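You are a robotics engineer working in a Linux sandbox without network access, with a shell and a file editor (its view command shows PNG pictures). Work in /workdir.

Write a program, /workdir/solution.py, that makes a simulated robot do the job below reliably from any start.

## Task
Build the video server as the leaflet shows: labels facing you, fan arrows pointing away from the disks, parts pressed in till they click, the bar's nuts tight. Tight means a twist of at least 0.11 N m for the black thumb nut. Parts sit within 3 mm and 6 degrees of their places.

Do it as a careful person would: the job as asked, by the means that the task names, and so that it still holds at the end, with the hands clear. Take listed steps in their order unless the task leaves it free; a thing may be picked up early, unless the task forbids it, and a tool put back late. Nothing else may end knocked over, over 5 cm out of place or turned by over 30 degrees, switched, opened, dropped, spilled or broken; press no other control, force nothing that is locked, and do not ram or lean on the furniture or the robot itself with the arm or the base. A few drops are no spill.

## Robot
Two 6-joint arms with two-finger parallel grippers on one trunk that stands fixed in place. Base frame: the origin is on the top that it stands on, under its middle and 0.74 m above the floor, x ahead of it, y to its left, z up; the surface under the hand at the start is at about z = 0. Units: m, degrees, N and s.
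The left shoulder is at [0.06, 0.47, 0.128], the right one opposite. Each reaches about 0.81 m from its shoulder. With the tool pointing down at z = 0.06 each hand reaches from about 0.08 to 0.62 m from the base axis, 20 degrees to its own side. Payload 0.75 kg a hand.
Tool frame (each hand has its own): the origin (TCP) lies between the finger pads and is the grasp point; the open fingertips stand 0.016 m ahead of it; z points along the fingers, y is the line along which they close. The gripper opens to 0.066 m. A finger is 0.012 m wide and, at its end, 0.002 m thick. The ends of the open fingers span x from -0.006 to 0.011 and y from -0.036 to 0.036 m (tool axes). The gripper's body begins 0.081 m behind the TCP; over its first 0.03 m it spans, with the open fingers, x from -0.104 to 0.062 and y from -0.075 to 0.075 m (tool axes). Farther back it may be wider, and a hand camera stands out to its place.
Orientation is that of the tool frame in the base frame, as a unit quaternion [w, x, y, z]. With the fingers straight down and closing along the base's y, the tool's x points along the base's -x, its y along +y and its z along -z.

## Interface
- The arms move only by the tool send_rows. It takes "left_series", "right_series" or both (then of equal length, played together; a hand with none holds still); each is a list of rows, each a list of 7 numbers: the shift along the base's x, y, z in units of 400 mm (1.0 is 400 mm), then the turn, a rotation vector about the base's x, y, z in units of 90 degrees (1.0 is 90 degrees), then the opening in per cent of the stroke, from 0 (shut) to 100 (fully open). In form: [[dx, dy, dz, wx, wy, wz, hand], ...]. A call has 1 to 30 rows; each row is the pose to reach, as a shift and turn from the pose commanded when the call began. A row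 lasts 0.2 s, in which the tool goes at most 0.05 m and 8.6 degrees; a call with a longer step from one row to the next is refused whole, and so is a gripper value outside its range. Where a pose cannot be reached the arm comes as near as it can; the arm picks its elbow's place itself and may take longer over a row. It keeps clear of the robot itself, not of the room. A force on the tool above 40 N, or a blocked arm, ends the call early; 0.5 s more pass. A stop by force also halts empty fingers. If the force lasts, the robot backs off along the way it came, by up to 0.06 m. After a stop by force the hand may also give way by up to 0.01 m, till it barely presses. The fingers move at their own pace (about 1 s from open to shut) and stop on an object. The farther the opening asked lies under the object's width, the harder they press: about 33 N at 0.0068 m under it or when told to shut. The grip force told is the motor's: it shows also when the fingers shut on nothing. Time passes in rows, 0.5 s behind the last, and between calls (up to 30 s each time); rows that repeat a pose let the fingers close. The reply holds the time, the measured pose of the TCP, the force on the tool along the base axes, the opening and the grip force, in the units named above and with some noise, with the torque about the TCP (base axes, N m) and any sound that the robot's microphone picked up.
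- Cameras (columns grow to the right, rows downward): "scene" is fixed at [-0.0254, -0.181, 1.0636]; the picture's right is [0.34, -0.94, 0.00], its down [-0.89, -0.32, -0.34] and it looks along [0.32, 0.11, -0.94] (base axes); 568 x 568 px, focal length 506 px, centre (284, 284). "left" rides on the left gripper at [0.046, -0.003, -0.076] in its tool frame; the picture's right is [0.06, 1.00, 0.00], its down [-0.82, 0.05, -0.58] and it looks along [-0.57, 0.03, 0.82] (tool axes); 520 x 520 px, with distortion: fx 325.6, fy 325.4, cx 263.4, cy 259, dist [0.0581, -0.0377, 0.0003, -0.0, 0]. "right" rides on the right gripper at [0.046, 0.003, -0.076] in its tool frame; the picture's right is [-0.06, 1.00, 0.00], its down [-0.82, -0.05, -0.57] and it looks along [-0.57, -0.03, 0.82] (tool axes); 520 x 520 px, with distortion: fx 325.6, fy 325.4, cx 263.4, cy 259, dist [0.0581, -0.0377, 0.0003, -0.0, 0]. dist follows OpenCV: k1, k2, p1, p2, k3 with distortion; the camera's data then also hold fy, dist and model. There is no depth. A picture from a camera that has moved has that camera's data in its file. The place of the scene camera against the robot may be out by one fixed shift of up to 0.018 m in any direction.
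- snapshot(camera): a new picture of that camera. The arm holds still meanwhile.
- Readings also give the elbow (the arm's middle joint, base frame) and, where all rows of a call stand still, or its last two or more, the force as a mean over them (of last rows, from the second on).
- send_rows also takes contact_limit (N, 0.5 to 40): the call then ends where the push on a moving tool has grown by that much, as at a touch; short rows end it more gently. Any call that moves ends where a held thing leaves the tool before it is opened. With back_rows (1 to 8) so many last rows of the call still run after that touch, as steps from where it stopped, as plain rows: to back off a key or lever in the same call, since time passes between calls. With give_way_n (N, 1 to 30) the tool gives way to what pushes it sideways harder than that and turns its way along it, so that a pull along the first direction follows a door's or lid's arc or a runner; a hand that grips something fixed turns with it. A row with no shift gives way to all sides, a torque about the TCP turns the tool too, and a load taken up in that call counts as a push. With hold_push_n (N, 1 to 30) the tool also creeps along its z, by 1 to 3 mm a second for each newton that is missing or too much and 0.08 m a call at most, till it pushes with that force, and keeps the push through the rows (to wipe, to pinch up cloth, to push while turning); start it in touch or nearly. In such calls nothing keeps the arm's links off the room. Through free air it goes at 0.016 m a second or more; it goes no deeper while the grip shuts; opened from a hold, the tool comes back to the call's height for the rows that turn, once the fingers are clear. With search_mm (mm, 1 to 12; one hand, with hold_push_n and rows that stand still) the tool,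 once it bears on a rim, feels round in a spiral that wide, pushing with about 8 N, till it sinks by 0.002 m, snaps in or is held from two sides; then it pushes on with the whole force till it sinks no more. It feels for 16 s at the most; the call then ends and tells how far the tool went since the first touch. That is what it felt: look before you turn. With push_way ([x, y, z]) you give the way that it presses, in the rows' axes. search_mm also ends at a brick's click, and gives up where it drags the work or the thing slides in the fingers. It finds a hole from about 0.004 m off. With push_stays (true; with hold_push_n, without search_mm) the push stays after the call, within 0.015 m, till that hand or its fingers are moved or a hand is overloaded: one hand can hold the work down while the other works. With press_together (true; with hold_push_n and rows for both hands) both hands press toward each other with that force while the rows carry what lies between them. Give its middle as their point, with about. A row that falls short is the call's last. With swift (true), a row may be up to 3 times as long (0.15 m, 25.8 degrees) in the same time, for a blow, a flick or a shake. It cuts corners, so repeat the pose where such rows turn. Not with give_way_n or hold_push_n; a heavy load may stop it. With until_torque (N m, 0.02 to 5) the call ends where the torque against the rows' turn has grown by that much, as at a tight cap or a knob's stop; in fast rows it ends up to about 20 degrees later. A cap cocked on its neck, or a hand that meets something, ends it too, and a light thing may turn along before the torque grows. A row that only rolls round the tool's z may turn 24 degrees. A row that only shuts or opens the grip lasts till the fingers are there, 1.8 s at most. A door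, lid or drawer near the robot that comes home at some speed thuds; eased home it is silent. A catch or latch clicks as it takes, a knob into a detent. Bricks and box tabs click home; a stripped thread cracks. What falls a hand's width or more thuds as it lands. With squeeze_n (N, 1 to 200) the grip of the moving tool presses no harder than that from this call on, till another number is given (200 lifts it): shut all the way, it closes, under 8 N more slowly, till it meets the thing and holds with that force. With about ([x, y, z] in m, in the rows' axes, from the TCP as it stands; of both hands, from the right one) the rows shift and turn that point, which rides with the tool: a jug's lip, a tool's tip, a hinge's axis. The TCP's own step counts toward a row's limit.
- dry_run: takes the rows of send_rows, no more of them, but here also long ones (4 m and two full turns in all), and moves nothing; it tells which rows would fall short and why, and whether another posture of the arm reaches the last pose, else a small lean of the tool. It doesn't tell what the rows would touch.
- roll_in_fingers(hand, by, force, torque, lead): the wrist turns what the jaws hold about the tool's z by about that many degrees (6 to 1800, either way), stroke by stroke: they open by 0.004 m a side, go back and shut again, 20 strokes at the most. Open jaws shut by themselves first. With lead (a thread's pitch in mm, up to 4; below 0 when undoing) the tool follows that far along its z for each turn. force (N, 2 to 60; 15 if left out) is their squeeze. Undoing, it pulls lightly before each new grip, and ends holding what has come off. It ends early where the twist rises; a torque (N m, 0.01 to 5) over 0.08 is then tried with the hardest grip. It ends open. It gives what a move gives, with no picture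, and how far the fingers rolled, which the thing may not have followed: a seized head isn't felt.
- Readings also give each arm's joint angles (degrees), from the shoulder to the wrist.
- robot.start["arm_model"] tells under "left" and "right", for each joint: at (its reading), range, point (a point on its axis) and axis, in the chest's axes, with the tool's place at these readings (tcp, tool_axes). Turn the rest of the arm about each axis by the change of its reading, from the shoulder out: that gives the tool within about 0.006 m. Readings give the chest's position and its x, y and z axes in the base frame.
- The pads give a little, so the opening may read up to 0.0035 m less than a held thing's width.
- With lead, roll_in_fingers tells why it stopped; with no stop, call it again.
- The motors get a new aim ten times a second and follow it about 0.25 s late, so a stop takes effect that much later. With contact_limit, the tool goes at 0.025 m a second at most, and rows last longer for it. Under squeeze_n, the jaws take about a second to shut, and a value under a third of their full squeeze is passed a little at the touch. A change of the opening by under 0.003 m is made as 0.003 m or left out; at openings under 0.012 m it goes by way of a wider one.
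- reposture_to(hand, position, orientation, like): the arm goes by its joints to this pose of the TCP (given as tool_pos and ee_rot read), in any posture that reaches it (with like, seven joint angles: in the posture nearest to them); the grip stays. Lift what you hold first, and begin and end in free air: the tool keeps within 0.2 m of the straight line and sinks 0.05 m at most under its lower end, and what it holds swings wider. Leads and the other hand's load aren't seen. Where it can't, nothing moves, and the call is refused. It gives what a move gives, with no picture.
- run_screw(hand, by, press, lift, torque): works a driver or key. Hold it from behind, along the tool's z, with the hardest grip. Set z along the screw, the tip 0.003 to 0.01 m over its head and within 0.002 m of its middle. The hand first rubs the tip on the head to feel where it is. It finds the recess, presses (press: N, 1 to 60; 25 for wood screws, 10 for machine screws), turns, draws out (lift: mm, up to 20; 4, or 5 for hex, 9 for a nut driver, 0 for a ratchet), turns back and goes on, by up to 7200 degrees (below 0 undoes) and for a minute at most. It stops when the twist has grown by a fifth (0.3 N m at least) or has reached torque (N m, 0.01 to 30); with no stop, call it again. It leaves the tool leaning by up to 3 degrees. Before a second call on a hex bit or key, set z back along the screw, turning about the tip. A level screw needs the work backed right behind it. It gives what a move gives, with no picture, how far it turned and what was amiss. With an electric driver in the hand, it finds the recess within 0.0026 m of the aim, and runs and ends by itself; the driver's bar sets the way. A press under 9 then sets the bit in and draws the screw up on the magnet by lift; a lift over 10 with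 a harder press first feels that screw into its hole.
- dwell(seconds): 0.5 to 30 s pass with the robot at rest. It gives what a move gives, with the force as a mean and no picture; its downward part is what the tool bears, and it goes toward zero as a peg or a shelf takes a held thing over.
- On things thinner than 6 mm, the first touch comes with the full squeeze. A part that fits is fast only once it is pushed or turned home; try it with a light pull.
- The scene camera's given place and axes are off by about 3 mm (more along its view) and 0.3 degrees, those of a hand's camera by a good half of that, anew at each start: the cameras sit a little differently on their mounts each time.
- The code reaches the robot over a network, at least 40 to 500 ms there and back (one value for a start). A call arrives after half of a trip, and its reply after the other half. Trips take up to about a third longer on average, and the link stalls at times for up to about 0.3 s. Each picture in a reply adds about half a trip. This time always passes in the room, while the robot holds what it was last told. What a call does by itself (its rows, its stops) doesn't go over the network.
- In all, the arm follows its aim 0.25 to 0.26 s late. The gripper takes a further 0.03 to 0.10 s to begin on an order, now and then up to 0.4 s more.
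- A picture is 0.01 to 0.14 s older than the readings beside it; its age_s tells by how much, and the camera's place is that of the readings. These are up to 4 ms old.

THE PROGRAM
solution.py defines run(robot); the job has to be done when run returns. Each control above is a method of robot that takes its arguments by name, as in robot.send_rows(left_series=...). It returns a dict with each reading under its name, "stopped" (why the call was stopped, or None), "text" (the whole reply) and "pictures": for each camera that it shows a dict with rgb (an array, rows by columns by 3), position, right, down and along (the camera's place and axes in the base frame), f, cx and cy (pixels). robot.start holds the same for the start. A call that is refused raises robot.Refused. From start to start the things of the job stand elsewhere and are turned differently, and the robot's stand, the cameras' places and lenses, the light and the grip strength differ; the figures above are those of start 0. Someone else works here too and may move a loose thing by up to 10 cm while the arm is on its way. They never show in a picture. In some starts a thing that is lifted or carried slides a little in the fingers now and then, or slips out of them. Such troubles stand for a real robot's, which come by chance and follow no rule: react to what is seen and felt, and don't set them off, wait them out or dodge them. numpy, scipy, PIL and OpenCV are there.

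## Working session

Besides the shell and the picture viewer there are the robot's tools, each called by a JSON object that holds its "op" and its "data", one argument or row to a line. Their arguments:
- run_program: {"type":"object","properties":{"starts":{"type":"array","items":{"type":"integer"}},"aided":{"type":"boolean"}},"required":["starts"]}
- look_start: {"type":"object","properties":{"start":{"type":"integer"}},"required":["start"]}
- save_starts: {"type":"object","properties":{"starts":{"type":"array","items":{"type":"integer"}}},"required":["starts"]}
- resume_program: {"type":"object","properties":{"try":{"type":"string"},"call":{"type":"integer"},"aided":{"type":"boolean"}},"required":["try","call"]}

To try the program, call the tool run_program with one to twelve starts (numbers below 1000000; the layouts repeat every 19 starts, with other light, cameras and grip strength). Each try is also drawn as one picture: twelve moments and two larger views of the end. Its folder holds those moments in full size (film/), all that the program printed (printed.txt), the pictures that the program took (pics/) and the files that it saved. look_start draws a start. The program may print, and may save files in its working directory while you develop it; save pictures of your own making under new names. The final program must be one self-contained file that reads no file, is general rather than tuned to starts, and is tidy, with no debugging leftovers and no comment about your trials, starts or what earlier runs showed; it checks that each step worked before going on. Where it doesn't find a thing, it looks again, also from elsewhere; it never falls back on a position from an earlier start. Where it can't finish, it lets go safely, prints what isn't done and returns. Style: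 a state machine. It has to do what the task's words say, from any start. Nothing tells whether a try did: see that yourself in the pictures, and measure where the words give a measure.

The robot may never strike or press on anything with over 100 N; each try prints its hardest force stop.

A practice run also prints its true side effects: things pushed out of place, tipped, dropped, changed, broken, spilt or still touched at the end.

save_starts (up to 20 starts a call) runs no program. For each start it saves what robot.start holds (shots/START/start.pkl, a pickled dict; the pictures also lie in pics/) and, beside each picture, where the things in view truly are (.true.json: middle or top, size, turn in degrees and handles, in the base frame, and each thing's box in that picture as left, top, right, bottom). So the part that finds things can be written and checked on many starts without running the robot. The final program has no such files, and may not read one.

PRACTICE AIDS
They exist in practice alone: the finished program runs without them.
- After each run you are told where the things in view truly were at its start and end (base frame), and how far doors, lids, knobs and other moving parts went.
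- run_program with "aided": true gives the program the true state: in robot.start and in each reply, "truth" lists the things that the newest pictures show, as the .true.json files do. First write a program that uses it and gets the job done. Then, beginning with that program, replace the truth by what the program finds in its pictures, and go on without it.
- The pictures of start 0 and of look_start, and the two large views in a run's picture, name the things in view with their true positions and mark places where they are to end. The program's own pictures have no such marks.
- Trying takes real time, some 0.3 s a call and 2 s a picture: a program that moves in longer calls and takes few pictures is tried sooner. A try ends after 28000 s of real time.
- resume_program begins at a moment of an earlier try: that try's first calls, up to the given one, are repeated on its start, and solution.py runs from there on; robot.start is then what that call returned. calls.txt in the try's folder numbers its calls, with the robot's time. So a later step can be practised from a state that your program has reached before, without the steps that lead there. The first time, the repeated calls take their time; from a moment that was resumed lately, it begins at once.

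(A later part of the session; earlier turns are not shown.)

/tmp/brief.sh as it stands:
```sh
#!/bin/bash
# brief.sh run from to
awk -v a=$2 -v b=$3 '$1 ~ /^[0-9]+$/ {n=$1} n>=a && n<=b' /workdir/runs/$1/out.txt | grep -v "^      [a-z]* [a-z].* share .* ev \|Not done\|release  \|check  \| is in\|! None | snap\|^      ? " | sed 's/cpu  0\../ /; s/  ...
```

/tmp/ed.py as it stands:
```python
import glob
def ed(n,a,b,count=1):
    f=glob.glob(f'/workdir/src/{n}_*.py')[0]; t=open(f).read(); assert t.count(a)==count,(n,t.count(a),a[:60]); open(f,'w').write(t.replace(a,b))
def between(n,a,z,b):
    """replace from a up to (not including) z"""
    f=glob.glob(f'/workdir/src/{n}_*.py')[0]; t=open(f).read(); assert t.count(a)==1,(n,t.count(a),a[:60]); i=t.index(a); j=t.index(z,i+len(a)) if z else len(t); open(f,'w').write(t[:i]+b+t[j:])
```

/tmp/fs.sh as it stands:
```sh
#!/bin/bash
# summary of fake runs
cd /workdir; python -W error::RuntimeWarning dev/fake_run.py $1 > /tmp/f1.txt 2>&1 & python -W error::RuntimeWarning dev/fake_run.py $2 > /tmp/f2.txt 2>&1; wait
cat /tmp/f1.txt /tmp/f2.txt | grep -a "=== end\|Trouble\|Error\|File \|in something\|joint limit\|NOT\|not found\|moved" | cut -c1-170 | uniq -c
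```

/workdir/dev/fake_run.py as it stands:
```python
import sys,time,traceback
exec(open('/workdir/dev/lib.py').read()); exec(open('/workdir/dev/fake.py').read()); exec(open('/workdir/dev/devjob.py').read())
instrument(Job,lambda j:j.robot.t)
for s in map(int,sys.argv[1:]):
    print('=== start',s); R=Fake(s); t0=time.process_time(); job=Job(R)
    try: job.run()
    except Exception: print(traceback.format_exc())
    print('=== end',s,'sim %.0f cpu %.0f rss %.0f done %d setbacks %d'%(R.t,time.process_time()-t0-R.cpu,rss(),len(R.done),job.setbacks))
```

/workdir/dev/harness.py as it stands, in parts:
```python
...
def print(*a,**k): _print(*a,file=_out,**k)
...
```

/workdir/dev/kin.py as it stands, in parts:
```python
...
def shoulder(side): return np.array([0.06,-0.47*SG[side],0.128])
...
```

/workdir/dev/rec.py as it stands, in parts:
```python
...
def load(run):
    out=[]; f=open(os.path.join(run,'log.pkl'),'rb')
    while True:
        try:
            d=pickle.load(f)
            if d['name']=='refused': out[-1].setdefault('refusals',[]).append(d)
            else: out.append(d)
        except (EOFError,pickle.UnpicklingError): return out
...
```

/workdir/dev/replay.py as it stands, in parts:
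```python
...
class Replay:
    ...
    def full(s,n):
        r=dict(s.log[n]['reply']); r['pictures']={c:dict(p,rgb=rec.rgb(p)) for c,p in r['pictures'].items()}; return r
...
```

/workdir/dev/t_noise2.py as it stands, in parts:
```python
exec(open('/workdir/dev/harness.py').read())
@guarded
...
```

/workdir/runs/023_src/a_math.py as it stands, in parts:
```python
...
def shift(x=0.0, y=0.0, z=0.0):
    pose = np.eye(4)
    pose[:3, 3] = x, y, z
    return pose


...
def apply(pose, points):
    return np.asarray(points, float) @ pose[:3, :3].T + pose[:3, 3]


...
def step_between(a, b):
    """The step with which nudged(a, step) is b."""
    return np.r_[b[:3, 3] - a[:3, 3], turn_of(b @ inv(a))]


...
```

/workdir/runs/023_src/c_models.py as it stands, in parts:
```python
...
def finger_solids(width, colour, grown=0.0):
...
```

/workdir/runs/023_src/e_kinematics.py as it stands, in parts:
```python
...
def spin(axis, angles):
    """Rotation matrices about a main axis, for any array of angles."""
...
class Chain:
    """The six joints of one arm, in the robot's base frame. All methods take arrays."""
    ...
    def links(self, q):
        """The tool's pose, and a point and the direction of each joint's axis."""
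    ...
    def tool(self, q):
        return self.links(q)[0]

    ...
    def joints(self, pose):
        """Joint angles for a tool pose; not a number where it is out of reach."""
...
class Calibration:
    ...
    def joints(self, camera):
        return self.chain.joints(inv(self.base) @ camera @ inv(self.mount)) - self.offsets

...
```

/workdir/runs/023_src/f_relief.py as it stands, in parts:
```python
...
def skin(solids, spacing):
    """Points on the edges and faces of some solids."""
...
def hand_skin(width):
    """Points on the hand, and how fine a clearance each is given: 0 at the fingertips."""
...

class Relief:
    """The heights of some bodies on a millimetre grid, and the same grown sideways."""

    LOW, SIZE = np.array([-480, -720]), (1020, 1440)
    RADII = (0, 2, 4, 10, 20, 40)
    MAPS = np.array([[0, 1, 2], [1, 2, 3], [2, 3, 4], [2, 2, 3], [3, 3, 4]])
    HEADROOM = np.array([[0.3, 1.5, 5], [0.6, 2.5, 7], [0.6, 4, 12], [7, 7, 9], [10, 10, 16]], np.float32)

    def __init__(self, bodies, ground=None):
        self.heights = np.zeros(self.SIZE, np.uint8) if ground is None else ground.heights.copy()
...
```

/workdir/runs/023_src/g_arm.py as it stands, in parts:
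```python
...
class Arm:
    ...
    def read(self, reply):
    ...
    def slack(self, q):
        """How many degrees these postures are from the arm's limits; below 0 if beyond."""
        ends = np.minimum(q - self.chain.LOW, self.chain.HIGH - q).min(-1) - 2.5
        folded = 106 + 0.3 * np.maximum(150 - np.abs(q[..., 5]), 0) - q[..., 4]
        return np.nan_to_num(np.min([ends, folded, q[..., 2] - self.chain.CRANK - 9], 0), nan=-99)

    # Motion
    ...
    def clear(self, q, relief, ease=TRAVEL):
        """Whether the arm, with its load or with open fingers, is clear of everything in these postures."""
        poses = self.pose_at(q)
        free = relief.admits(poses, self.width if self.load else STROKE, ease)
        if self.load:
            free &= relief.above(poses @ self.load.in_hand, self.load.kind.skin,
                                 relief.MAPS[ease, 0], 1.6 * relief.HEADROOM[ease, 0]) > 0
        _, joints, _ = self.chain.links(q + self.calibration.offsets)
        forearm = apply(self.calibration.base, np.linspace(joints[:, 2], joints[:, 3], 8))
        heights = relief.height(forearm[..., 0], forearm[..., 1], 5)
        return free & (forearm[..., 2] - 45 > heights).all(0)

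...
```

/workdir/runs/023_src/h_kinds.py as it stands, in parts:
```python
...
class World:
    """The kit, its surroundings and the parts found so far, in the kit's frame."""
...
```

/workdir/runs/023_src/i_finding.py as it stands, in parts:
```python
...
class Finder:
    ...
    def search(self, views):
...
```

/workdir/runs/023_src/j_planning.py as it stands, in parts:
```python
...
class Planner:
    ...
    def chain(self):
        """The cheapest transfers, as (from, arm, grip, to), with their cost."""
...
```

{"op": "run_program", "data": {
  "starts": [0]
}}

```text
start 0: the program ran to its end; ended at 2 s after 8 calls; force stops 0; side effects: none; picture: runs/024_start0/film.png
truly, at the start (base frame, m): disk clamp bar middle [0.295, 0.185, 0.02], turned -90.0 degrees; heat sink middle [0.415, -0.225, 0.022], turned -90.0 degrees; red disk drive middle [0.28, 0.285, 0.046], turned -90.0 degrees; yellow disk drive middle [0.37, 0.285, 0.046], turned -90.0 degrees; green disk drive middle [0.235, 0.285, 0.046], turned -90.0 degrees; blue disk drive middle [0.325, 0.285, 0.046], turned -90.0 degrees; black thumb nut middle [0.439, -0.023, 0.014], turned -28.0 degrees; case fan middle [0.213, -0.406, 0.019], turned -90.0 degrees; push pin middle [0.484, -0.299, 0.007], turned 161.0 degrees; black thumb nut middle [0.559, 0.246, 0.006], turned -2.0 degrees; case fan middle [0.559, -0.351, 0.013], turned 64.0 degrees; push pin middle [0.431, -0.145, 0.015], turned -70.0 degrees; memory module middle [0.23, -0.325, 0.023], turned -90.0 degrees; memory module middle [0.272, -0.325, 0.023], turned -90.0 degrees; camera power card middle [0.317, -0.33, 0.034], turned -90.0 degrees; power module middle [0.44, -0.479, 0.013], turned -112.0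 degrees
truly, at the end (base frame, m): disk clamp bar middle [0.295, 0.185, 0.02], turned -90.0 degrees; heat sink middle [0.415, -0.225, 0.022], turned -90.0 degrees; red disk drive middle [0.28, 0.285, 0.046], turned -90.0 degrees; yellow disk drive middle [0.37, 0.285, 0.046], turned -90.0 degrees; green disk drive middle [0.235, 0.285, 0.046], turned -90.0 degrees; blue disk drive middle [0.325, 0.285, 0.046], turned -90.0 degrees; black thumb nut middle [0.439, -0.023, 0.014], turned -28.0 degrees; case fan middle [0.213, -0.406, 0.019], turned -90.0 degrees; push pin middle [0.484, -0.299, 0.007], turned 161.0 degrees; black thumb nut middle [0.559, 0.246, 0.006], turned -2.0 degrees; case fan middle [0.559, -0.351, 0.013], turned 64.0 degrees; push pin middle [0.431, -0.145, 0.015], turned -70.0 degrees; memory module middle [0.23, -0.325, 0.023], turned -90.0 degrees; memory module middle [0.272, -0.325, 0.023], turned -90.0 degrees; camera power card middle [0.317, -0.33, 0.034], turned -90.0 degrees; power module middle [0.44, -0.479, 0.013], turned -112.0 degrees
```

```bash
cd /workdir; cut -c1-900 runs/024_start0/out.txt; grep -o "dist [^;]*\|arm_model.*" runs/024_start0/calls.txt | head -2
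```

```text
0.4289419651031494 ['stopped', 'text', 'right hand would fall short', 'pictures'] right hand would fall short: row 1 (row 1: the arm would meet the robot's body; short by 0.06 m and 8.0 degrees; no clear posture reaches the last pose from here)
0.47269606590270996 ['stopped', 'text', 'right hand would fall short', 'pictures'] right hand would fall short: row 1 (row 1: the arm would meet the robot's body; short by 0.013 m and 6.0 degrees; no clear posture reaches the last pose from here; it does with the tool turned by [-10.0, 1.0, 11.0] degrees about the base axes)
0.38228607177734375 ['stopped', 'text', 'every row is in reach', 'pictures'] every row is in reach
0.41857266426086426 ['stopped', 'text', 'right hand would fall short', 'pictures'] right hand would fall short: row 1 (row 1: the arm would meet the robot's body; short by 0.018 m and 3.0 degrees; no clear posture reaches the last pose from here; it does with the tool turned by [-7.0, 13.0, 1.0] degrees about the base axes)
0.3934485912322998 ['stopped', 'text', 'every row is in reach', 'pictures'] every row is in reach
0.5088686943054199 ['stopped', 'text', 'right hand would fall short', 'pictures'] right hand would fall short: row 27, 28, 29, 30 (row 27: the arm would meet the robot's body; short by 0.005 m and 1.0 degrees; no clear posture reaches the last pose from here; it does with the tool turned by [-15.0, -26.0, 0.0] degrees about the base axes)
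0.46952152252197266 ['stopped', 'text', 'right hand would fall short', 'pictures'] right hand would fall short: row 18, 19, 20, 21, 22, 23, 24, 25, 26, 27, 28, 29, 30 (row 18: the arm would meet the robot's body; short by 0.005 m and 1.0 degrees; no clear posture reaches the last pose from here)
1.3650178909301758 ['stopped', 'text', 'right hand would fall short', 'pictures'] right hand would fall short: row 8, 9, 10, 11, 12, 13, 14, 15, 16, 17, 18, 19, 20, 21, 22, 23, 24, 25, 26, 27, 28, 29, 30 (row 8: the arm would meet the robot's body; short by 0.016 m and 2.0 degrees; another posture of the arm reaches the last pose)
```

```bash
cd /workdir; cat > dev/t_dry.py <<'E'
exec(open('/workdir/dev/harness.py').read())
import re
def run(robot):
    w=World(); rng=np.random.default_rng(0); D=[]; t0=time.time()
    arms={s:Arm(robot,s,w) for s in ('right','left')}
    for n in range(1100):
        side='right' if n%5 else 'left'; a=arms[side]; o=a.reading; sg=a.chain.sign
        while True:
            mode=n%2 if side=='right' else 1
            if mode==0:
                ang=rad(rng.uniform(-40,130))*sg; r=rng.uniform(70,200); p=a.chain.shoulder*[1,1,0]+[r*np.cos(ang),r*np.sin(ang),rng.choice([rng.uniform(5,60),rng.uniform(5,260)])]
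            else: p=np.array([rng.uniform(-40,130),sg*rng.uniform(-330,120),rng.choice([rng.uniform(5,80),rng.uniform(5,330)])])
            P=shift(*p); P[:3,:3]=spin(2,rng.uniform(0,360))@spin(1,180-rng.uniform(0,65))@spin(2,rng.uniform(0,360))
            q=a.chain.joints(P)
            if np.isfinite(q).all() and a.slack(q)>0 and abs(q[3])<100: break
        s=q.copy()
        if mode==0: s[:5]=[np.clip(q[0],-30,60),q[1]+5,min(q[2],120),q[3]*.7,np.clip(q[4],30,60)]
        else: s[0]=min(q[0]-30,65); s[2]=min(q[2],130)
        qs=np.vstack([np.linspace(a.q,s,6)[1:],np.linspace(s,q,26)[1:]])
        rows=[[*(step_between(o,a.chain.tool(x))/np.repeat([400,90],3)).tolist(),100.] for x in qs]
        try: t=robot.dry_run(**{side+'_series':rows})['text']
        except robot.Refused as e: t='REF '+str(e)
        D.append((side,mode,qs,t))
        if time.time()-t0>700: break
    pickle.dump(D,open('/workdir/dev/dry.pkl','wb')); pickle.dump(D,open('dry.pkl','wb')); _print(len(D))
E
```

```text
(no output)
```

{"op": "run_program", "data": {
  "starts": [0]
}}

```text
start 0: the program ran to its end; ended at 297 s after 1100 calls; force stops 0; side effects: none; picture: runs/025_start0/film.png
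truly, at the start (base frame, m): disk clamp bar middle [0.295, 0.185, 0.02], turned -90.0 degrees; heat sink middle [0.415, -0.225, 0.022], turned -90.0 degrees; red disk drive middle [0.28, 0.285, 0.046], turned -90.0 degrees; yellow disk drive middle [0.37, 0.285, 0.046], turned -90.0 degrees; green disk drive middle [0.235, 0.285, 0.046], turned -90.0 degrees; blue disk drive middle [0.325, 0.285, 0.046], turned -90.0 degrees; black thumb nut middle [0.439, -0.023, 0.014], turned -28.0 degrees; case fan middle [0.213, -0.406, 0.019], turned -90.0 degrees; push pin middle [0.484, -0.299, 0.007], turned 161.0 degrees; black thumb nut middle [0.559, 0.246, 0.006], turned -2.0 degrees; case fan middle [0.559, -0.351, 0.013], turned 64.0 degrees; push pin middle [0.431, -0.145, 0.015], turned -70.0 degrees; memory module middle [0.23, -0.325, 0.023], turned -90.0 degrees; memory module middle [0.272, -0.325, 0.023], turned -90.0 degrees; camera power card middle [0.317, -0.33, 0.034], turned -90.0 degrees; power module middle [0.44, -0.479, 0.013], turned -112.0 degrees
truly, at the end (base frame, m): disk clamp bar middle [0.295, 0.185, 0.02], turned -90.0 degrees; heat sink middle [0.415, -0.225, 0.022], turned -90.0 degrees; red disk drive middle [0.28, 0.285, 0.046], turned -90.0 degrees; yellow disk drive middle [0.37, 0.285, 0.046], turned -90.0 degrees; green disk drive middle [0.235, 0.285, 0.046], turned -90.0 degrees; blue disk drive middle [0.325, 0.285, 0.046], turned -90.0 degrees; black thumb nut middle [0.439, -0.023, 0.014], turned -28.0 degrees; case fan middle [0.213, -0.406, 0.019], turned -90.0 degrees; push pin middle [0.484, -0.299, 0.007], turned 161.0 degrees; black thumb nut middle [0.559, 0.246, 0.006], turned -2.0 degrees; case fan middle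 [0.559, -0.351, 0.013], turned 64.0 degrees; push pin middle [0.431, -0.145, 0.015], turned -70.0 degrees; memory module middle [0.23, -0.325, 0.023], turned -90.0 degrees; memory module middle [0.272, -0.325, 0.023], turned -90.0 degrees; camera power card middle [0.317, -0.33, 0.034], turned -90.0 degrees; power module middle [0.44, -0.479, 0.013], turned -112.0 degrees
1100
```

```bash
cd /workdir; cat > /tmp/dry1.py <<'E'
import pickle,re,collections
exec(open('/workdir/dev/lib.py').read())
D=pickle.load(open('/workdir/runs/025_start0/dry.pkl','rb'))
C=collections.Counter(); B=[]; F=[]
for side,mode,qs,t in D:
    m=re.search(r'\(row (\d+): ([^;]*);',t)
    why=m.group(2) if m else t[:40]; C[side,mode,why]+=1
    if m and 'body' in why:
        k=int(m.group(1))-1
        if k>0: B.append((side,mode,qs[k-1],qs[k],k)); F+=[(side,q) for q in qs[4:k]]
    elif t.startswith('every'): F+=[(side,q) for q in qs[4:]]
if __name__=='__main__':
    for k,v in sorted(C.items()): print(k,v)
    print(len(B),len(F))
E
python /tmp/dry1.py
```

```text
('left', 1, 'every row is in reach') 115
('left', 1, 'joint 6 at its end (1 is at the shoulder)') 48
('left', 1, 'the arm is stretched') 1
('left', 1, 'the arm would meet the other arm') 1
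('left', 1, "the arm would meet the robot's body") 55
('right', 0, 'every row is in reach') 200
('right', 0, 'joint 6 at its end (1 is at the shoulder)') 60
('right', 0, "the arm can't take that pose from this posture") 1
('right', 0, "the arm would meet the robot's body") 179
('right', 1, 'every row is in reach') 236
('right', 1, 'joint 2 at its end (1 is at the shoulder)') 1
('right', 1, 'joint 5 at its end (1 is at the shoulder)') 2
('right', 1, 'joint 6 at its end (1 is at the shoulder)') 93
('right', 1, 'the arm is stretched') 2
('right', 1, "the arm would meet the robot's body") 106
340 21419
```

```bash
cd /workdir; cat > /tmp/dry2.py <<'E'
exec(open('/tmp/dry1.py').read().split("if __name__")[0])
pts,kinds=hand_skin(66); CH={s:Chain(s) for s in ('right','left')}
def cloud(side,q,step=2):
    P,J,_=CH[side].links(q); return apply(P,pts[::step]),np.linspace(J[2],J[3],20)
im=np.zeros((420,300,3),np.uint8); sl=np.zeros((5,300,500,3),np.uint8); az=np.zeros((4,400,400,3),np.uint8)
for side,q in F[::2]:
    h,f=cloud(side,q)
    if side=='right':
        d=h-CH[side].shoulder*[1,1,0]; r=np.hypot(d[:,0],d[:,1]); ok=(r<299)&(d[:,2]>-19)&(d[:,2]<399); im[(399-d[ok,2]).astype(int),r[ok].astype(int)]=200
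        for k,(a,b) in enumerate(((0,25),(25,60),(60,100),(100,150))):
            ok=(r<199)&(d[:,2]>a)&(d[:,2]<b); az[k,(200-d[ok,0]).astype(int),(200-d[ok,1]).astype(int)]=200
    for c,col in ((h,(200,200,200)),(f,(0,0,255))):
      for k,(a,b) in enumerate(((0,80),(80,160),(160,240),(240,320),(320,420))):
        ok=(np.abs(c[:,0])<149)&(np.abs(c[:,1]+50)<249)&(c[:,2]>a)&(c[:,2]<b); sl[k,(150-c[ok,0]).astype(int),(200-c[ok,1]).astype(int)]=col
for s in sl: cv2.drawMarker(s,(200,150),(0,255,0)); s[-1]=s[:,-1]=255
for s in az: cv2.drawMarker(s,(200,200),(0,255,0)); cv2.circle(s,(200,200),70,(0,255,0)); s[-1]=s[:,-1]=255
for r in (50,100,150): im[::4,r]=(0,255,0)
for z in (0,100,200,300): im[399-z,::4]=(0,255,0)
out=np.zeros((1020,1600,3),np.uint8); out[:400]=np.hstack(az); out[400:700,:1500]=np.hstack(sl[:3]); out[700:1000,:1000]=np.hstack(sl[3:]); out[600:1020,1300:]=im
cv2.imwrite('/workdir/v/a.png',cv2.resize(out,None,fx=.8,fy=.8,interpolation=cv2.INTER_AREA))
E
python /tmp/dry2.py
```

```text
(no output)
```

View /workdir/v/a.png

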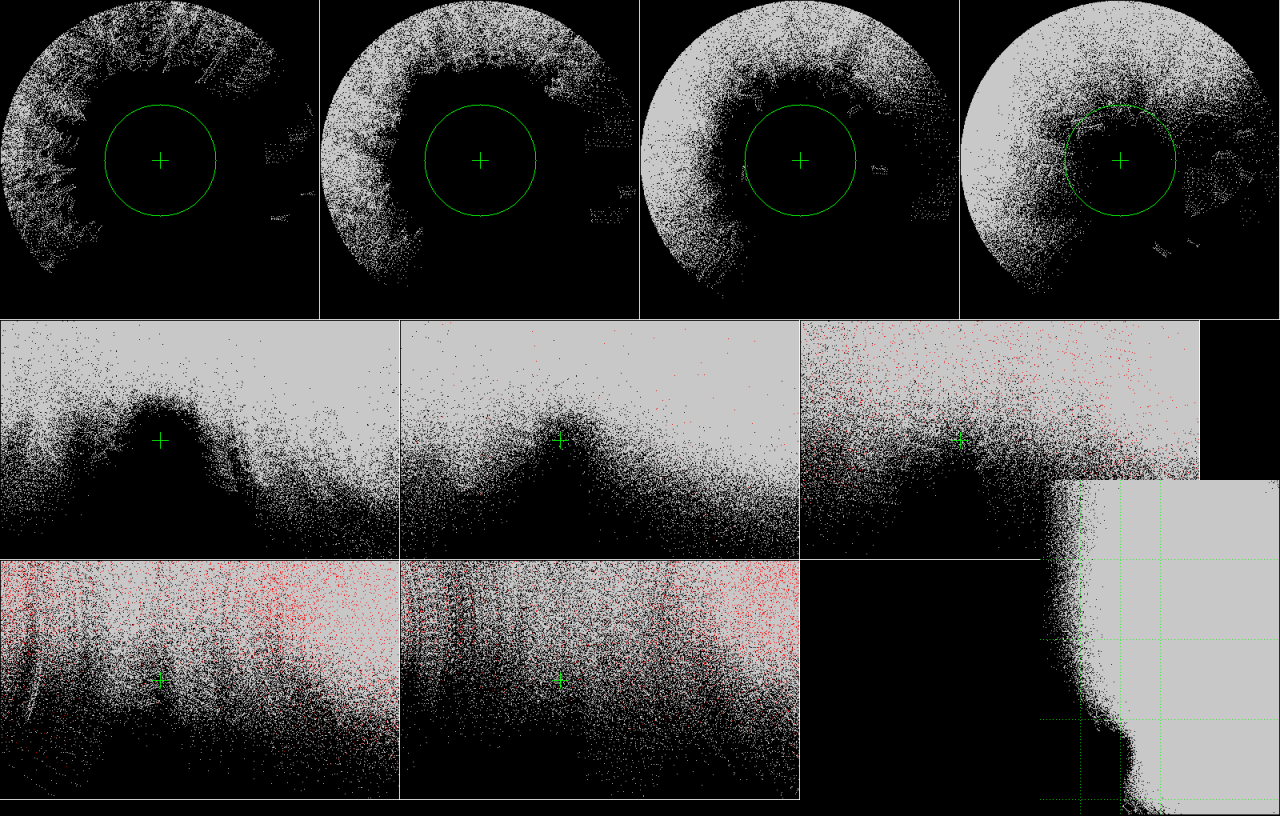

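```bash
cd /workdir; cat > /tmp/dry3.py <<'E'
exec(open('/tmp/dry1.py').read().split("if __name__")[0])
pts,kinds=hand_skin(66); CH={s:Chain(s) for s in ('right','left')}
def seg(p,a,b):
    t=np.clip((p-a)@(b-a)/((b-a)@(b-a)),0,1); return norm(p-a-t[:,None]*(b-a),axis=1)
def feats(side,q):
    P,J,_=CH[side].links(q); h=apply(P,pts); d=h-CH[side].shoulder*[1,1,0]
    e=np.maximum(np.abs(d-[-25,0,0])-[115,85,62],0); db=norm(e,axis=1)
    up=seg(h,J[1],J[1]+spin(2,CH[side].sign*q[0])@spin(1,q[1]-90)@[300,0,0])
    pole=seg(h,np.zeros(3),np.array([-60,0,400.])); f=np.linspace(J[2],J[3],20); pf=seg(f,np.zeros(3),np.array([-60,0,400.]))
    return db.min(),up.min(),pole.min(),pf.min(),d[db.argmin()],pts[db.argmin()],h[pole.argmin()],pts[up.argmin()]
if __name__=='__main__':
    FF=np.array([feats(s,q)[:4] for s,q in F[::3]]); print('free pct',np.percentile(FF,[0,.3,1,3],axis=0).round(0))
    R=[(s,m,q1,feats(s,q0),feats(s,q1)) for s,m,q0,q1,k in B if k>5]
    A=np.array([r[4][:4] for r in R])
    for name,ok in (('base',A[:,0]<30),('rest',A[:,0]>=30)): print(name,ok.sum())
    print(np.percentile(A[A[:,0]<45,0],[10,25,50,75,90,95]))
    n=0
    for s,m,q,f0,f1 in R:
        if f1[0]>=27 and f1[2]>55:
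            n+=1
            if n<60: print(s[0],m,q.round(0),np.round(f1[:4]),f1[4].round(0),f1[5].round(0),'pole',f1[6].round(0))
    print(n)
E
python /tmp/dry3.py
```

```text
free pct [[  0.  32.   1.  31.]
 [  8.  53.  17.  68.]
 [ 20.  71.  29.  92.]
 [ 34.  95.  51. 126.]]
base 184
rest 156
[ 0.    4.88 12.14 18.04 23.19 27.39]
r 0 [ 79. -24. 151.   6.  63. 141.] [ 28.  70. 270. 328.] [-27. 112.  70.] [-11. -47. -11.] pole [  66. -256.  136.]
r 1 [  74.   21.  112.   69.   35. -108.] [254. 297.  57. 215.] [100. 317. 166.] [  40.   35. -215.] pole [51. -2. 44.]
r 0 [  -3.   17.  136.  -22.   73. -168.] [ 43. 124. 509. 543.] [133. -53. -22.] [ -1. -34.  16.] pole [ 234. -451.   39.]
r 0 [ 63.   0. 146. -34.  69. -96.] [ 35. 112. 277. 328.] [117.  71.  85.] [-24.  39. -46.] pole [ 121. -238.  156.]
r 1 [ 93.   3. 140. -29.  73. -71.] [ 39. 129. 189. 229.] [ 66. 124.  62.] [-11.  47. -11.] pole [   6. -186.  159.]
l 1 [144. -78. 163. -58.  69. 153.] [ 86.  70. 271. 467.] [-15. -84. 148.] [ 25.  76. -76.] pole [ 65. 254. 203.]
r 1 [129. -33. 159. -40.  51. 168.] [ 27.  84. 246. 370.] [-78.  96.  87.] [ 25. -76. -76.] pole [  21. -243.  106.]
r 0 [ -99.  -63.  167.   56.   97. -111.] [ 66.  52. 457. 273.] [ 66. -27. 128.] [ 62.  13. -74.] pole [ 113. -435.  173.]
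r 0 [115. -55. 152. -19.  86. 135.] [ 39.  45. 315. 398.] [ 15.  69. 101.] [  8. -34.  16.] pole [  63. -301.  204.]
r 0 [ 11. -41. 148.  -9.  88. -34.] [ 38.  44. 429. 483.] [ 59.   3. 100.] [-1. 33. 16.] pole [ 129. -399.  206.]
r 1 [ 73.  52.  63.  35. 112.  27.] [304. 274.  58. 219.] [ 56. 389.  54.] [ 19. -49. -16.] pole [ 47. -26.  33.]
r 0 [-104.  -45.  152.  -23.   93. -147.] [ 27.  54. 459. 342.] [-77. -50.  89.] [  8. -34.  16.] pole [  64. -449.  225.]
r 1 [ 96.  67.  31. -56. 100. -53.] [410. 272.  75.  39.] [ 27. 495.  83.] [ 25.  76. -76.] pole [47. 50. 59.]
r 0 [ 82. -63. 159. -13.  63. 155.] [ 31.  57. 332. 427.] [ 24. 105.  86.] [ -7. -41.   0.] pole [  75. -316.  183.]
r 0 [-95. -47. 160.  34. 102. -55.] [ 30.  30. 474. 319.] [ 97. -13.  91.] [  9. -34.  15.] pole [  89. -459.  179.]
r 0 [ 66. -30. 145. -15. 100. -33.] [ 57.  42. 291. 356.] [104.  31. 118.] [ -1. -33.  16.] pole [  85. -270.  160.]
r 0 [-32. -40. 146.  24. 109. -94.] [ 72.  59. 420. 390.] [ 84.  42. 134.] [  8. -34.  16.] pole [  95. -403.  172.]
r 1 [ 80. -29. 160.  41.  48. 138.] [ 34.  34. 255. 357.] [-1. 50. 96.] [-110.   25.  -97.] pole [  13. -253.  134.]
r 1 [ 99.  14. 110. -41.  62. -61.] [236. 294.  57. 103.] [ -1. 314. 121.] [-21.  76. -76.] pole [-17. -57. 108.]
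r 1 [111.  20. 108. -30.  96. -61.] [168. 229.  64. 116.] [-24. 250.  94.] [-9. 44. -5.] pole [-61. -58. 224.]
r 0 [156. -65. 156. -33.  91. 136.] [ 46.  37. 323. 451.] [ 12.  97. 107.] [  8. -34.  16.] pole [  54. -314.  136.]
21
```

```bash
cd /workdir; cat > /tmp/dry4.py <<'E'
exec(open('/tmp/dry3.py').read().split("if __name__")[0])
from scipy.optimize import differential_evolution
sol=finger_solids(STROKE,BLACK)+HAND_BODY
P0=skin(sol,30); print(len(P0), len(np.unique(np.vstack([s.corners for s in sol]).round(),axis=0)))
def loc(s,q): return ((apply(CH[s].tool(q),P0)-CH[s].shoulder*[1,1,0])*[1,CH[s].sign,1]).astype(np.float32)
BB=[(loc(s,q0),loc(s,q1),q1,feats(s,q1)) for s,m,q0,q1,k in B if k>5]
BB=[b for b in BB if b[3][2]>80 and b[3][3]>80]
Lf=np.array([b[0] for b in BB]); Lb=np.array([b[1] for b in BB])
Fr=np.array([loc(s,q) for s,q in F[::2] if q[2]>135]); print(len(BB),len(Fr))
def dist(L,p):
    hx,hy,top,r,h=p[:5]
    d1=norm(np.maximum(np.abs(L-np.float32([-40,0,0]))-np.float32([hx+40,hy,top]),0),axis=2)
    d2=np.hypot(np.maximum(np.hypot(L[...,0],L[...,1])-r,0),np.maximum(L[...,2]-h,0))
    return np.minimum(d1,d2).min(1)-p[5]
def loss(p): return (np.clip(dist(Lb,p),0,15).sum()*2+np.clip(-dist(Lf,p),0,15).sum())/len(BB)
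r=differential_evolution(loss,[(50,120),(50,120),(20,90),(10,70),(60,200),(5,50)],maxiter=25,popsize=8,seed=0,polish=False); p=r.x
print(p,r.fun); print('blocked',np.percentile(dist(Lb,p),[10,50,80,90,95,98,100])); print('free',np.percentile(dist(Lf,p),[0,2,5,10,50]), (dist(Fr,p)<0).mean())
for b,d in zip(BB,dist(Lb,p)):
    if d>8: print(b[2].round(),round(d),np.round(b[3][:4]),b[3][7].round())
for q in ([134,7,150,-33,73,162],[38,3,147,31,72,-159],[-7,-9,150,27,55,-144],[11,-19,155,10,43,66],[1,-14,152,21,49,-41],[41,-3,150,30,67,25]): print(q,dist(loc('right',np.array(q,float))[None],p))
E
python /tmp/dry4.py
```

```text
Traceback (most recent call last):
  File "/tmp/dry4.py", line 1, in <module>
    exec(open('/tmp/dry3.py').read().split("if __name__")[0])
    ~~~~^^^^^^^^^^^^^^^^^^^^^^^^^^^^^^^^^^^^^^^^^^^^^^^^^^^^^
  File "<string>", line 1
    exec(open('/tmp/dry1.py').read().split("
                                           ^
SyntaxError: unterminated string literal (detected at line 1)
```

```bash
cd /workdir; sed -i '1s/.*/__name__="x"; exec(open("\/tmp\/dry3.py").read())/' /tmp/dry4.py; time python /tmp/dry4.py
```

```text
198 84
197 2306
[102.96 104.52  75.38  36.45 192.81   5.  ] 3.1890924194852426
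blocked [-5.   -5.   -2.18  0.74  2.64  4.97 28.58]
free [-5. -5. -5. -5. -1.] 0.07068516912402428
[  -3.   17.  136.  -22.   73. -168.] 29 [ 43. 124. 509. 543.] [-110.  -25.  -97.]
[ 63.   0. 146. -34.  69. -96.] 14 [ 35. 112. 277. 328.] [-110.   25.  -97.]
[ 93.   3. 140. -29.  73. -71.] 14 [ 39. 129. 189. 229.] [-21.  76. -76.]
[144. -78. 163. -58.  69. 153.] 19 [ 86.  70. 271. 467.] [  14.   76. -101.]
[134, 7, 150, -33, 73, 162] [-5.]
[38, 3, 147, 31, 72, -159] [-5.]
[-7, -9, 150, 27, 55, -144] [5.55]
[11, -19, 155, 10, 43, 66] [-5.]
[1, -14, 152, 21, 49, -41] [13.47]
[41, -3, 150, 30, 67, 25] [-5.]
real	0m4.243s
user	0m4.171s
sys	0m0.052s
```

```bash
cd /workdir; cat > /tmp/e2.py <<'E'
exec(open('/tmp/ed.py').read())
ed('f','''class Relief:
''','''HAND_OUTLINE = skin(finger_solids(STROKE, BLACK) + HAND_BODY, 30)


def base_clearance(tools):
    """How far the open hand stays from its arm's foot and column, at poses taken from the middle of the foot."""
    gaps, near = np.full(tools.shape[:-2], np.inf), norm(tools[..., :2, 3], axis=-1) < 300
    points = np.swapaxes(tools[near][:, :3] @ np.c_[HAND_OUTLINE, np.ones(len(HAND_OUTLINE))].T, 1, 2)
    foot = norm(np.maximum(np.abs(points + [40, 0, 0]) - [143, 105, 75], 0), axis=2)
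    column = np.hypot(np.maximum(norm(points[..., :2], axis=2) - 37, 0), np.maximum(points[..., 2] - 193, 0))
    gaps[near] = np.minimum(foot, column).min(1)
    return gaps


class Relief:
''')
ed('g','''        return np.nan_to_num(np.min([ends, folded, q[..., 2] - self.chain.CRANK - 9], 0), nan=-99)
''','''        cramped = (base_clearance(shift(*-self.chain.shoulder[:2]) @ self.chain.tool(q)) - 12) / 2
        return np.nan_to_num(np.min([ends, folded, cramped, q[..., 2] - self.chain.CRANK - 9], 0), nan=-99)
''')
ed('g','''        _, joints, _ = self.chain.links(q + self.calibration.offsets)
''','''        free &= base_clearance(shift(*-self.chain.shoulder[:2]) @ self.chain.tool(q)) > 6
        _, joints, _ = self.chain.links(q + self.calibration.offsets)
''')
E
python /tmp/e2.py; python - <<'E'
exec(open('/tmp/ed.py').read())
ed('f','''def base_clearance(tools):
    """How far the open hand stays from its arm's foot and column, at poses taken from the middle of the foot."""
''','''def base_clearance(chain, q):
    """How far the open hand stays from the foot and the column of its own arm."""
    tools = shift(*-chain.shoulder[:2]) @ chain.tool(q)
''')
ed('g','''base_clearance(shift(*-self.chain.shoulder[:2]) @ self.chain.tool(q))''','base_clearance(self.chain, q)',2)
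E
(time /tmp/fs.sh "5 18" "8 3") 2>&1 | tail -20; grep -a "plan.*power\|plan.*pin" /tmp/f1.txt | cut -c1-170 | head -20
```

```text
      1 The push pin was not found.
      1 === end 5 sim 561 cpu 24 rss 290 done 2 setbacks 0
     10 Trouble in carry: there is no clear way
      1 === end 18 sim 390 cpu 27 rss 484 done 6 setbacks 10
      1 === end 8 sim 911 cpu 23 rss 583 done 16 setbacks 0
      1    FAKE: hand in something by 1.0 at [-234.  107.   16.]
      1 === end 3 sim 944 cpu 24 rss 678 done 16 setbacks 0

real	1m10.565s
user	2m14.195s
sys	0m3.602s
   0  120.6 cpu  0.3 r plan     push pin right w21 ->spot [-200. -120.    7.] cost 20.4 tilt 15/0 q [[58, 45, 61, -14, 70, 69], [88, 16, 113, 1, 53, 117]]
   0  141.0 cpu  0.1 r plan     push pin right w13 ->rack [ 135. -340.   19.] cost 12.8 tilt 53/38 q [[107, 11, 146, -114, 39, 152], [11, 8, 132, 64, 33, 77]]
   0  172.4 cpu  0.0 r plan     push pin right w13 ->seat [ -64. -126.   30.] cost 1.6 tilt 0/0 q [[26, 17, 107, 1, 58, -5], [69, 18, 103, 1, 61, -22]]
   0   76.5 cpu  0.2 r plan     push pin right w13 ->spot [ 160. -460.    7.] cost 37.7 tilt 23/23 q [[-4, -9, 149, 22, 53, 40], [1, 31, 89, -6, 80, -11]]
   0   96.3 cpu  0.1 r plan     push pin right w13 ->rack [ 135. -340.   19.] cost 14.1 tilt 53/38 q [[-15, 10, 146, 135, 32, -159], [16, 40, 74, 0, 101, 2]]
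   0  128.1 cpu  0.0 r plan     push pin right w13 ->seat [ -64. -126.   30.] cost 1.6 tilt 0/0 q [[16, 14, 108, -1, 55, 3], [63, 11, 111, -1, 56, -25]]
   0  150.3 cpu  0.2 r plan     push pin right w21 ->spot [-180.  -80.    7.] cost 14.4 tilt 5/10 q [[4, 23, 99, 1, 60, 19], [79, 12, 117, 9, 41, -46]]
   0  170.5 cpu  0.0 r plan     push pin right w13 ->seat [-64. -54.  30.] cost 8.1 tilt 53/38 q [[109, 18, 130, -76, 52, 142], [79, 41, 70, -24, 96, -37]]
   0  279.2 cpu  0.0 r plan     camera power card right w2 ->seat [ 42. -90.  44.] cost 0.4 tilt 0/0 q [[27, -2, 127, -1, 53, 119], [53, 24, 88, -1, 66, -36]]
   0  309.9 cpu  0.6 r plan     power module right w46 ->spot [  80. -220.   54.] cost 23.8 tilt 45/45 q [[-2, 44, 72, 37, 88, -129], [22, 36, 79, 25, 100, 35]]
   0  335.1 cpu  0.4 r plan     power module right w26 ->spot [ 240. -440.   23.] cost 14.4 tilt 38/53 q [[46, 36, 76, -18, 99, -25], [-13, 17, 123, 98, 31, -128]]
   0  351.1 cpu  0.4 r plan     power module right w26 ->spot [ 240. -440.   23.] cost 12.8 tilt 38/53 q [[46, 35, 74, -18, 102, -26], [-13, 17, 123, 98, 32, -129]]
   0  353.6 cpu  0.5 r plan     power module right w26 ->spot [ 240. -440.   23.] cost 12.8 tilt 38/53 q [[46, 34, 73, -18, 105, -27], [-13, 17, 123, 98, 32, -129]]
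   0  356.1 cpu  0.4 r plan     power module right w26 ->spot [ 240. -440.   23.] cost 12.8 tilt 38/53 q [[46, 33, 71, -18, 107, -28], [-13, 17, 123, 98, 32, -129]]
   0  358.6 cpu  0.5 r plan     power module right w26 ->spot [ 240. -440.   23.] cost 12.8 tilt 38/53 q [[46, 32, 70, -18, 109, -29], [-13, 17, 123, 98, 32, -129]]
   0  361.1 cpu  0.5 r plan     power module right w26 ->spot [ 240. -440.   23.] cost 12.8 tilt 38/53 q [[46, 32, 68, -19, 111, -29], [-13, 17, 124, 98, 32, -129]]
   0  363.6 cpu  0.4 r plan     power module right w26 ->spot [ 240. -440.   23.] cost 12.8 tilt 38/53 q [[46, 31, 66, -19, 114, -30], [-13, 17, 123, 98, 32, -129]]
   0  366.1 cpu  0.5 r plan     power module right w26 ->spot [ 240. -440.   23.] cost 12.8 tilt 38/53 q [[46, 31, 64, -19, 116, -31], [-13, 17, 123, 98, 32, -129]]
   0  368.6 cpu  0.4 r plan     power module right w26 ->spot [ 240. -440.   23.] cost 12.8 tilt 38/53 q [[46, 30, 62, -20, 119, -32], [-13, 17, 123, 98, 32, -129]]
   0  371.1 cpu  0.6 r plan     power module right w26 ->spot [ 240. -440.   23.] cost 12.8 tilt 38/53 q [[46, 30, 59, -20, 121, -33], [-13, 17, 123, 98, 32, -129]]
```

```bash
cd /workdir; /tmp/brief.sh 023_start84 165 510 150 | grep -v "recover" | head -110
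```

```text
 165 257.0 r grasp width 2.5 miss [ 0.5 0.5 -0.1 0.1 -0.2 -0.2]
 167 261.7 r carry share 0.83 in hand [ 0.9 -0. 0. 0. -0.7 0.1] ev [18. -3.]
 down 176 off [0. 0.] from [ 0.3 0.2 -0. ] to [15.6 13.4 11.1] lag [-0. -0.1 1. ] xy [-0.1 0.4] ok
 down 177 off [0. 0.] from [-0.1 0.4 1. ] to [4.3] lag [2.9] xy [0.5 0.2] ok
 177 270.7 r insert height 7.2 miss [ 0.5 0.2 0. 0.3 -0. -0.2] c False F [-0.3, -0.8, 8.3]
 178 272.9 r press height 1.3 miss [-0.1 0.5 -0. -0.3 0.4 -0.2] c True F [-0.4, -0.9, 13.1]
 185 282.9 r examine memory module [ -55.1 -305.4 23.9] up [-0.01 0.01 1. ] share 0.94 ev [ 0. -10.]
 185 282.9 r plan memory module right w4 ->seat [ 12. -90. 33.] cost 0.2 tilt 1/0 q [[42, 1, 129, 1, 50, -48], [55, 34, 75, 0, 71, -34]]
 187 286.6 r approach memory module [ -55.1 -305.4 23.9] up [-0.01 0.01 1. ] share 0.57 ev [ 0. -10.]
 192 292.2 r grasp width 2.5 miss [ 0.1 -0.2 -1.2 -0.1 0.2 0.3]
 194 298.0 r carry share 0.84 in hand [ 0.1 -0.1 -1.1 0.5 0.2 0.1] ev [ 0. -10.]
 down 198 off [0. 0.] from [0.3 0.2 0.4] to [15.6 13.4 11.1] lag [0.5 0.9 3. ] xy [-0.1 -0.4] NO
 down 207 off [-0. 1.1] from [-0.2 0.1 0.5] to [15.6 13.4 11.1] lag [-0.5 1.7 3.8] xy [ 0.3 -0.4] NO
 down 217 off [ 0. -1.1] from [-0.1 -0.3 0. ] to [15.6 13.4 11.1] lag [-0.5 -0.1 0.7] xy [0.2 0. ] ok
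 down 218 off [ 0. -1.1] from [0.2 0. 0.7] to [4.3] lag [3.7] xy [0.7 0.2] ok
 218 319.0 r insert height 8.0 miss [ 0.7 0.2 0. 0.1 -0.1 0.1] c False F [-0.7, 1.0, 7.7]
 220 322.9 r press height 5.3 miss [ 0.5 0.4 0. 0.1 -0.1 0. ] c False F [-6.7, -9.3, 22.3]
Trouble in check: the memory module has not c
 229 333.6 r examine memory module [ 12.1 -90.2 38.5] up [0.01 0.05 1. ] share 0.95 ev [ 25. -10.]
 229 333.6 r plan memory module right w4 ->seat [ 12. -90. 33.] cost 0.7 tilt 3/0 q [[54, 31, 78, 1, 68, 145], [55, 34, 76, 0, 71, 145]]
 231 339.9 r approach memory module [ 11.9 -90.8 38.2] up [-0.05 0.05 1. ] share 0.91 ev [ 25. -10.]
 237 346.2 r grasp width 2.5 miss [ 0.7 -0.1 -0.8 0.1 -0.1 0.2]
 239 348.8 r carry share 0.50 in hand [-0. -0.1 -0.1 -0.1 0.8 0.7] ev [ 25. -10.]
 down 249 off [0. 0.] from [ 0.5 -0.2 -0.5] to [15.6 13.4 11.1] lag [0.7 2.7] xy [0.7 0.2] NO
 down 258 off [ 0. -1.1] from [0.1 0.3 0.5] to [15.6 13.4 11.1] lag [0.4 2.5] xy [0.5 0.2] NO
 down 270 off [-0. 1.1] from [-0.5 -0.7 -2. ] to [15.6 13.4 11.1] lag [0.4 2.5] xy [0. 0.4] NO
 down 277 off [1.1 0. ] from [0.2 0.1 0.6] to [15.6 13.4 11.1] lag [-0.7 1.2 -0.7] xy [ 0.1 -0.7] ok
 down 279 off [1.1 0. ] from [ 0.1 -0.7 -0.7] to [4.3] lag [0.2] xy [-0. -0.2] ok
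 279 383.4 r insert height 4.5 miss [-0. -0.2 -0. 0.1 -0.1 0.1] c False F [2.7, 0.7, 4.8]
 281 387.3 r press height -0.6 miss [-0. -0.9 -0. 0.1 -0. -0.2] c False F [1.9, 2.8, 27.4]
 moved chassis [-3.2 -1.9 -1. ]
Trouble in check: the memory module has not c
 290 399.0 r examine memory module [ 12.8 -90.5 32. ] up [0.01 0. 1. ] share 0.88 ev [ 47. -10.]
 290 399.0 r plan memory module right w4 ->seat [ 7. -92. 33.] cost 3.1 tilt 20/20 q [[50, 25, 94, 17, 46, -50], [50, 24, 95, 17, 46, -48]]
 292 403.9 r approach memory module [ 12.9 -91.7 26.7] up [ 0.03 -0.06 1. ] share 0.83 ev [ 47. -10.]
 292 403.9 r plan memory module right w4 ->seat [ 7. -92. 33.] cost 3.4 tilt 17/20 q [[51, 26, 93, 12, 48, 134], [50, 24, 96, 17, 46, 131]]
 294 410.8 r approach memory module [ 12.7 -91.2 31.6] up [ 0.04 -0.08 1. ] share 1.00 ev [ 47. -10.]
 294 410.8 r plan memory module left w4 ->seat [ 7. -92. 33.] cost 3.1 tilt 20/15 q [[60, 42, 63, 7, 55, 147], [61, 46, 55, 6, 64, 148]]
 297 419.7 l approach memory module [ 12.8 -91.1 34.2] up [ 0.03 -0.08 1. ] share 0.89 ev [ 47. -10.]
 309 431.2 l grasp width 2.5 miss [ 0.6 1.7 -2.5 0.3 -0.4 0.1]
 311 433.9 l carry share 0.86 in hand [ 2.3 0.2 -2.1 -0.5 -0.3 -0. ] ev [ 47. -10.]
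 down 319 off [0. 0.] from [ 0.4 0.3 -0.1] to [15.6 13.4 11.1] lag [0.6 1.7 3.3] xy [ 0.1 -0.7] NO
 down 332 off [0. 1.1] from [-0.1 0.2 -1.3] to [15.6 13.4 11.1] lag [0.2 2.5 3.9] xy [-0. -0.9] NO
 down 343 off [-0. -1.1] from [-0.1 -0.1 0.8] to [15.6 13.4 11.1] lag [-1. 0.5 0.9] xy [0.4 0.6] ok
 down 344 off [-0. -1.1] from [0.4 0.6 0.9] to [4.3] lag [7.6] xy [0.4 0.5] NO
 down 352 off [-1.1 0. ] from [-0.2 0.1 0.2] to [15.6 13.4 11.1] lag [-0. 1.2 2.1] xy [ 0.2 -0.9] ok
 down 353 off [-1.1 0. ] from [ 0.2 -0.9 2.1] to [4.3] lag [5.2] xy [ 0.6 -0.4] NO
 353 469.9 l insert height 9.6 miss [ 0.6 -0.4 -0.1 -0.4 -0.1 0.1] c False F [1.1, -0.9, 9.5]
 355 473.8 l press height 5.9 miss [ 0.6 -0.5 -0.1 -0.7 0.1 0.2] c False F [5.4, -7.9, 27.6]
Trouble in check: the memory module has not c
 365 488.9 r examine memory module [ 7. -92.2 37.8] up [0.02 0.04 1. ] share 0.95 ev [ 71. -10.]
 365 488.9 r plan memory module right w4 ->seat [ 7. -92. 33.] cost 3.2 tilt 23/20 q [[50, 22, 97, 19, 43, -50], [50, 24, 95, 17, 46, -48]]
 367 493.3 r approach memory module [ 7.2 -92.2 38.3] up [0.02 0.04 1. ] share 0.86 ev [ 71. -10.]
 378 504.1 r grasp width 2.5 miss [-0.2 0.1 -0.3 0.1 0.2 -0. ]
 moved chassis [-1.6 -1. -0.8]
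 380 506.6 r carry share 0.57 in hand [ 7.7 0.8 -10. -1.7 0.5 0.9] ev [ 71. -10.]
 380 506.6 r plan memory module right w4 ->rack [ -55. -305. 23.] cost 9.9 tilt 20/21 q [[50, 21, 93, 16, 51, -47], [32, -3, 139, 29, 35, -81]]
 382 512.0 r carry share 0.26 in hand [ 1.4 -0.1 0.8 0.2 -2.5 -0.9] ev [ 71. -10.]
 down 395 off [0. 0.] from [-0.4 1.3 0. ] to [15.6 13.4 11.1] lag [2.1 2. 4.2] xy [-0.5 0.6] NO
 down 407 off [0. 1.1] from [-0.3 -0.5 -0.4] to [15.6 13.4 11.1] lag [1.2 2.1 4.3] xy [-0.5 0.7] NO
 down 414 off [-0. -1.1] from [-0.3 0.3 -0.4] to [15.6 13.4 11.1] lag [0.4 1.8 3.7] xy [-0.5 0.5] NO
 down 425 off [-1.1 0. ] from [-0.2 0.1 -0.3] to [15.6 13.4 11.1] lag [0.2 1.9 4.3] xy [ 0.2 -0. ] NO
 down 436 off [ 1.1 -0. ] from [ 0.1 0.5 -0.1] to [15.6 13.4 11.1] lag [1.9 3.5 4.9] xy [ 1.4 -0.3] NO
 down 450 off [-1.1 1.1] from [-0.2 -0.2 0. ] to [15.6 13.4 11.1] lag [0.3 2.2 3.7] xy [0.2 0.2] NO
 down 460 off [1.1 1.1] from [0.3 0.4 0.3] to [15.6 13.4 11.1] lag [1.3 2.9 4.5] xy [-0.8 1.2] NO
 down 468 off [-1.1 -1.1] from [0.1 0.3 0.6] to [15.6 13.4 11.1] lag [-0.2 1.5 3.1] xy [0.1 0.4] ok
 down 469 off [-1.1 -1.1] from [0.1 0.4 3.1] to [ 4.8 -1.5] lag [8.9] xy [0.6 0.6] NO
 down 484 off [ 1.1 -1.1] from [0. 0.6 0. ] to [15.6 13.4 11.1] lag [0.5 2.4 3.7] xy [ 0.7 -0.5] NO
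 down 503 off [0. 2.2] from [-0.2 -0.3 -0.1] to [15.6 13.4 11.1] lag [0.7 1.8 3.5] xy [-0.2 0.8] ok
 ! stopped (right hand): the force on the tool passed its limit at 40 N (the readings are fro | None | []
 504 616.3 r insert height 14.2 miss [-0.5 1.3 0.2 0.7 -0.4 0.6] c False F [1.1, -0.2, 4.2]
Trouble in insert: the arm was stopped: stopped (right hand): the force on the tool passed its limit at 40 N (the readings are from after the stop); t
 507 618.4 r plan 
Trouble in plan: no grip takes the memory module to its seat
END left 12 setbacks 5 cpu 27 rss 262
Traceback (most recent call last):
 File "<string>", line 12, in run
 File "<string>", line 25, in run
 File "/workdir/src/k_job.py", line 35, in run
 state = state() if turns < self.STAMINA else self.give_up()
 ~~~~~^^
 File "<string>", line 9, in g
 self.look_at_load()
 ~~~~~~~~~~~~~~~~~^^
 File "/workdir/src/k_job.py", line 143, in look_at_load
 arm.find_load(arm.look(self.holder()))
 ~~~~~~~~~~~^^
 File "/workdir/src/k_job.py", line 82, in holder
 return {"seat": self.world.chassis, "rack": self.world.tray}.get(self.transfer.role)
 ^^^^^^^^^^^^^^^^^^
AttributeError: 'NoneType' object has no attribute 'role'
```

```bash
cd /workdir; cat /tmp/m.py; ls runs/023_start84/*.jpg | tr '\n' ' ' | sed 's/runs.023_start84.//g'; grep -n "^MEMORY\b" -A12 src/c_models.py; grep -n "def slot\|def guides" -A12 src/c_models.py
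```

```text
import sys,cv2,numpy as np,glob
# m.py cols size crop(x0,y0,w in 1040 px) files...
cols,size=int(sys.argv[1]),int(sys.argv[2]); c=eval(sys.argv[3]); ims=[]
for a in sys.argv[4:]:
    r,n=a.split(':')
    for k in n.split(','):
        f=(glob.glob('/workdir/runs/%s/o%04d_*.jpg'%(r.replace('s','_start'),int(k))) or [None])[0]
        if f is None: print("no",r,k); continue
        im=cv2.imread(f)
        if c: im=im[c[1]:c[1]+c[2],c[0]:c[0]+c[2]]
        im=cv2.resize(im,(size,size),interpolation=cv2.INTER_AREA); cv2.putText(im,r+':'+k,(2,size-5),0,.5,(255,0,255)); ims.append(im)
while len(ims)%cols: ims.append(np.zeros_like(ims[0]))
cv2.imwrite('/workdir/v/a.png',np.vstack([np.hstack(ims[i:i+cols]) for i in range(0,len(ims),cols)]))
o0041_see.jpg o0050_load.jpg o0066_see.jpg o0072_see.jpg o0082_load.jpg o0092_see.jpg o0099_load.jpg o0114_see.jpg o0121_load.jpg o0128_see.jpg o0136_load.jpg o0155_see.jpg o0167_load.jpg o0185_see.jpg o0187_see.jpg o0194_load.jpg o0229_see.jpg o0231_see.jpg o0239_load.jpg o0290_see.jpg o0292_see.jpg o0294_see.jpg o0297_see.jpg o0311_load.jpg o0365_see.jpg o0367_see.jpg o0380_load.jpg o0382_load.jpg o0507_load.jpg 136:MEMORY, CARD, POWER, FAN, SINK, BAR = (
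137-    memory_shape(), card_shape(), power_shape(), fan_shape(), sink_shape(), bar_shape())
138-PIN = Shape([rod((0, 0), 13, (-1.5, 10.5), WHITE), rod((0, 0), 4, (-10.5, -1.5), WHITE)], 1.2)
139-NUT = Shape([rod((0, 0), 19.7, (-6, 6), (42, 40, 40)), rod((0, 0), 5.5, (-6.05, 6.05), SOOT)])
140-LEAFLET = Shape([prism([(0, 0), (144, 263), (147, 261), (4, 0)], (-212, 212), (175, 165, 150), axis=1)], 3.0,
141-                [box((4, 175), (-212, 212), (0, 3), UNKNOWN)])
142-LEAFLET_PLACE = shift(200, 10, 0)
143-UNSURVEYED = Shape([], plain=[box((-480, 540), (-720, 720), (0, 95), UNKNOWN),
144-                              prism([(165, 0), (325, 300), (540, 300), (540, 0)], (-270, 290), UNKNOWN, axis=1)])
145-WALLS = Shape([], plain=[box((0, 160), (-100, 1400), (0, 500), UNKNOWN), box((-900, 0), (-160, 0), (0, 500), UNKNOWN)])
146-WALLS_PLACE = shift(385, -585, 0)
147-
148-# The robot's own mounts, in its base frame.
```

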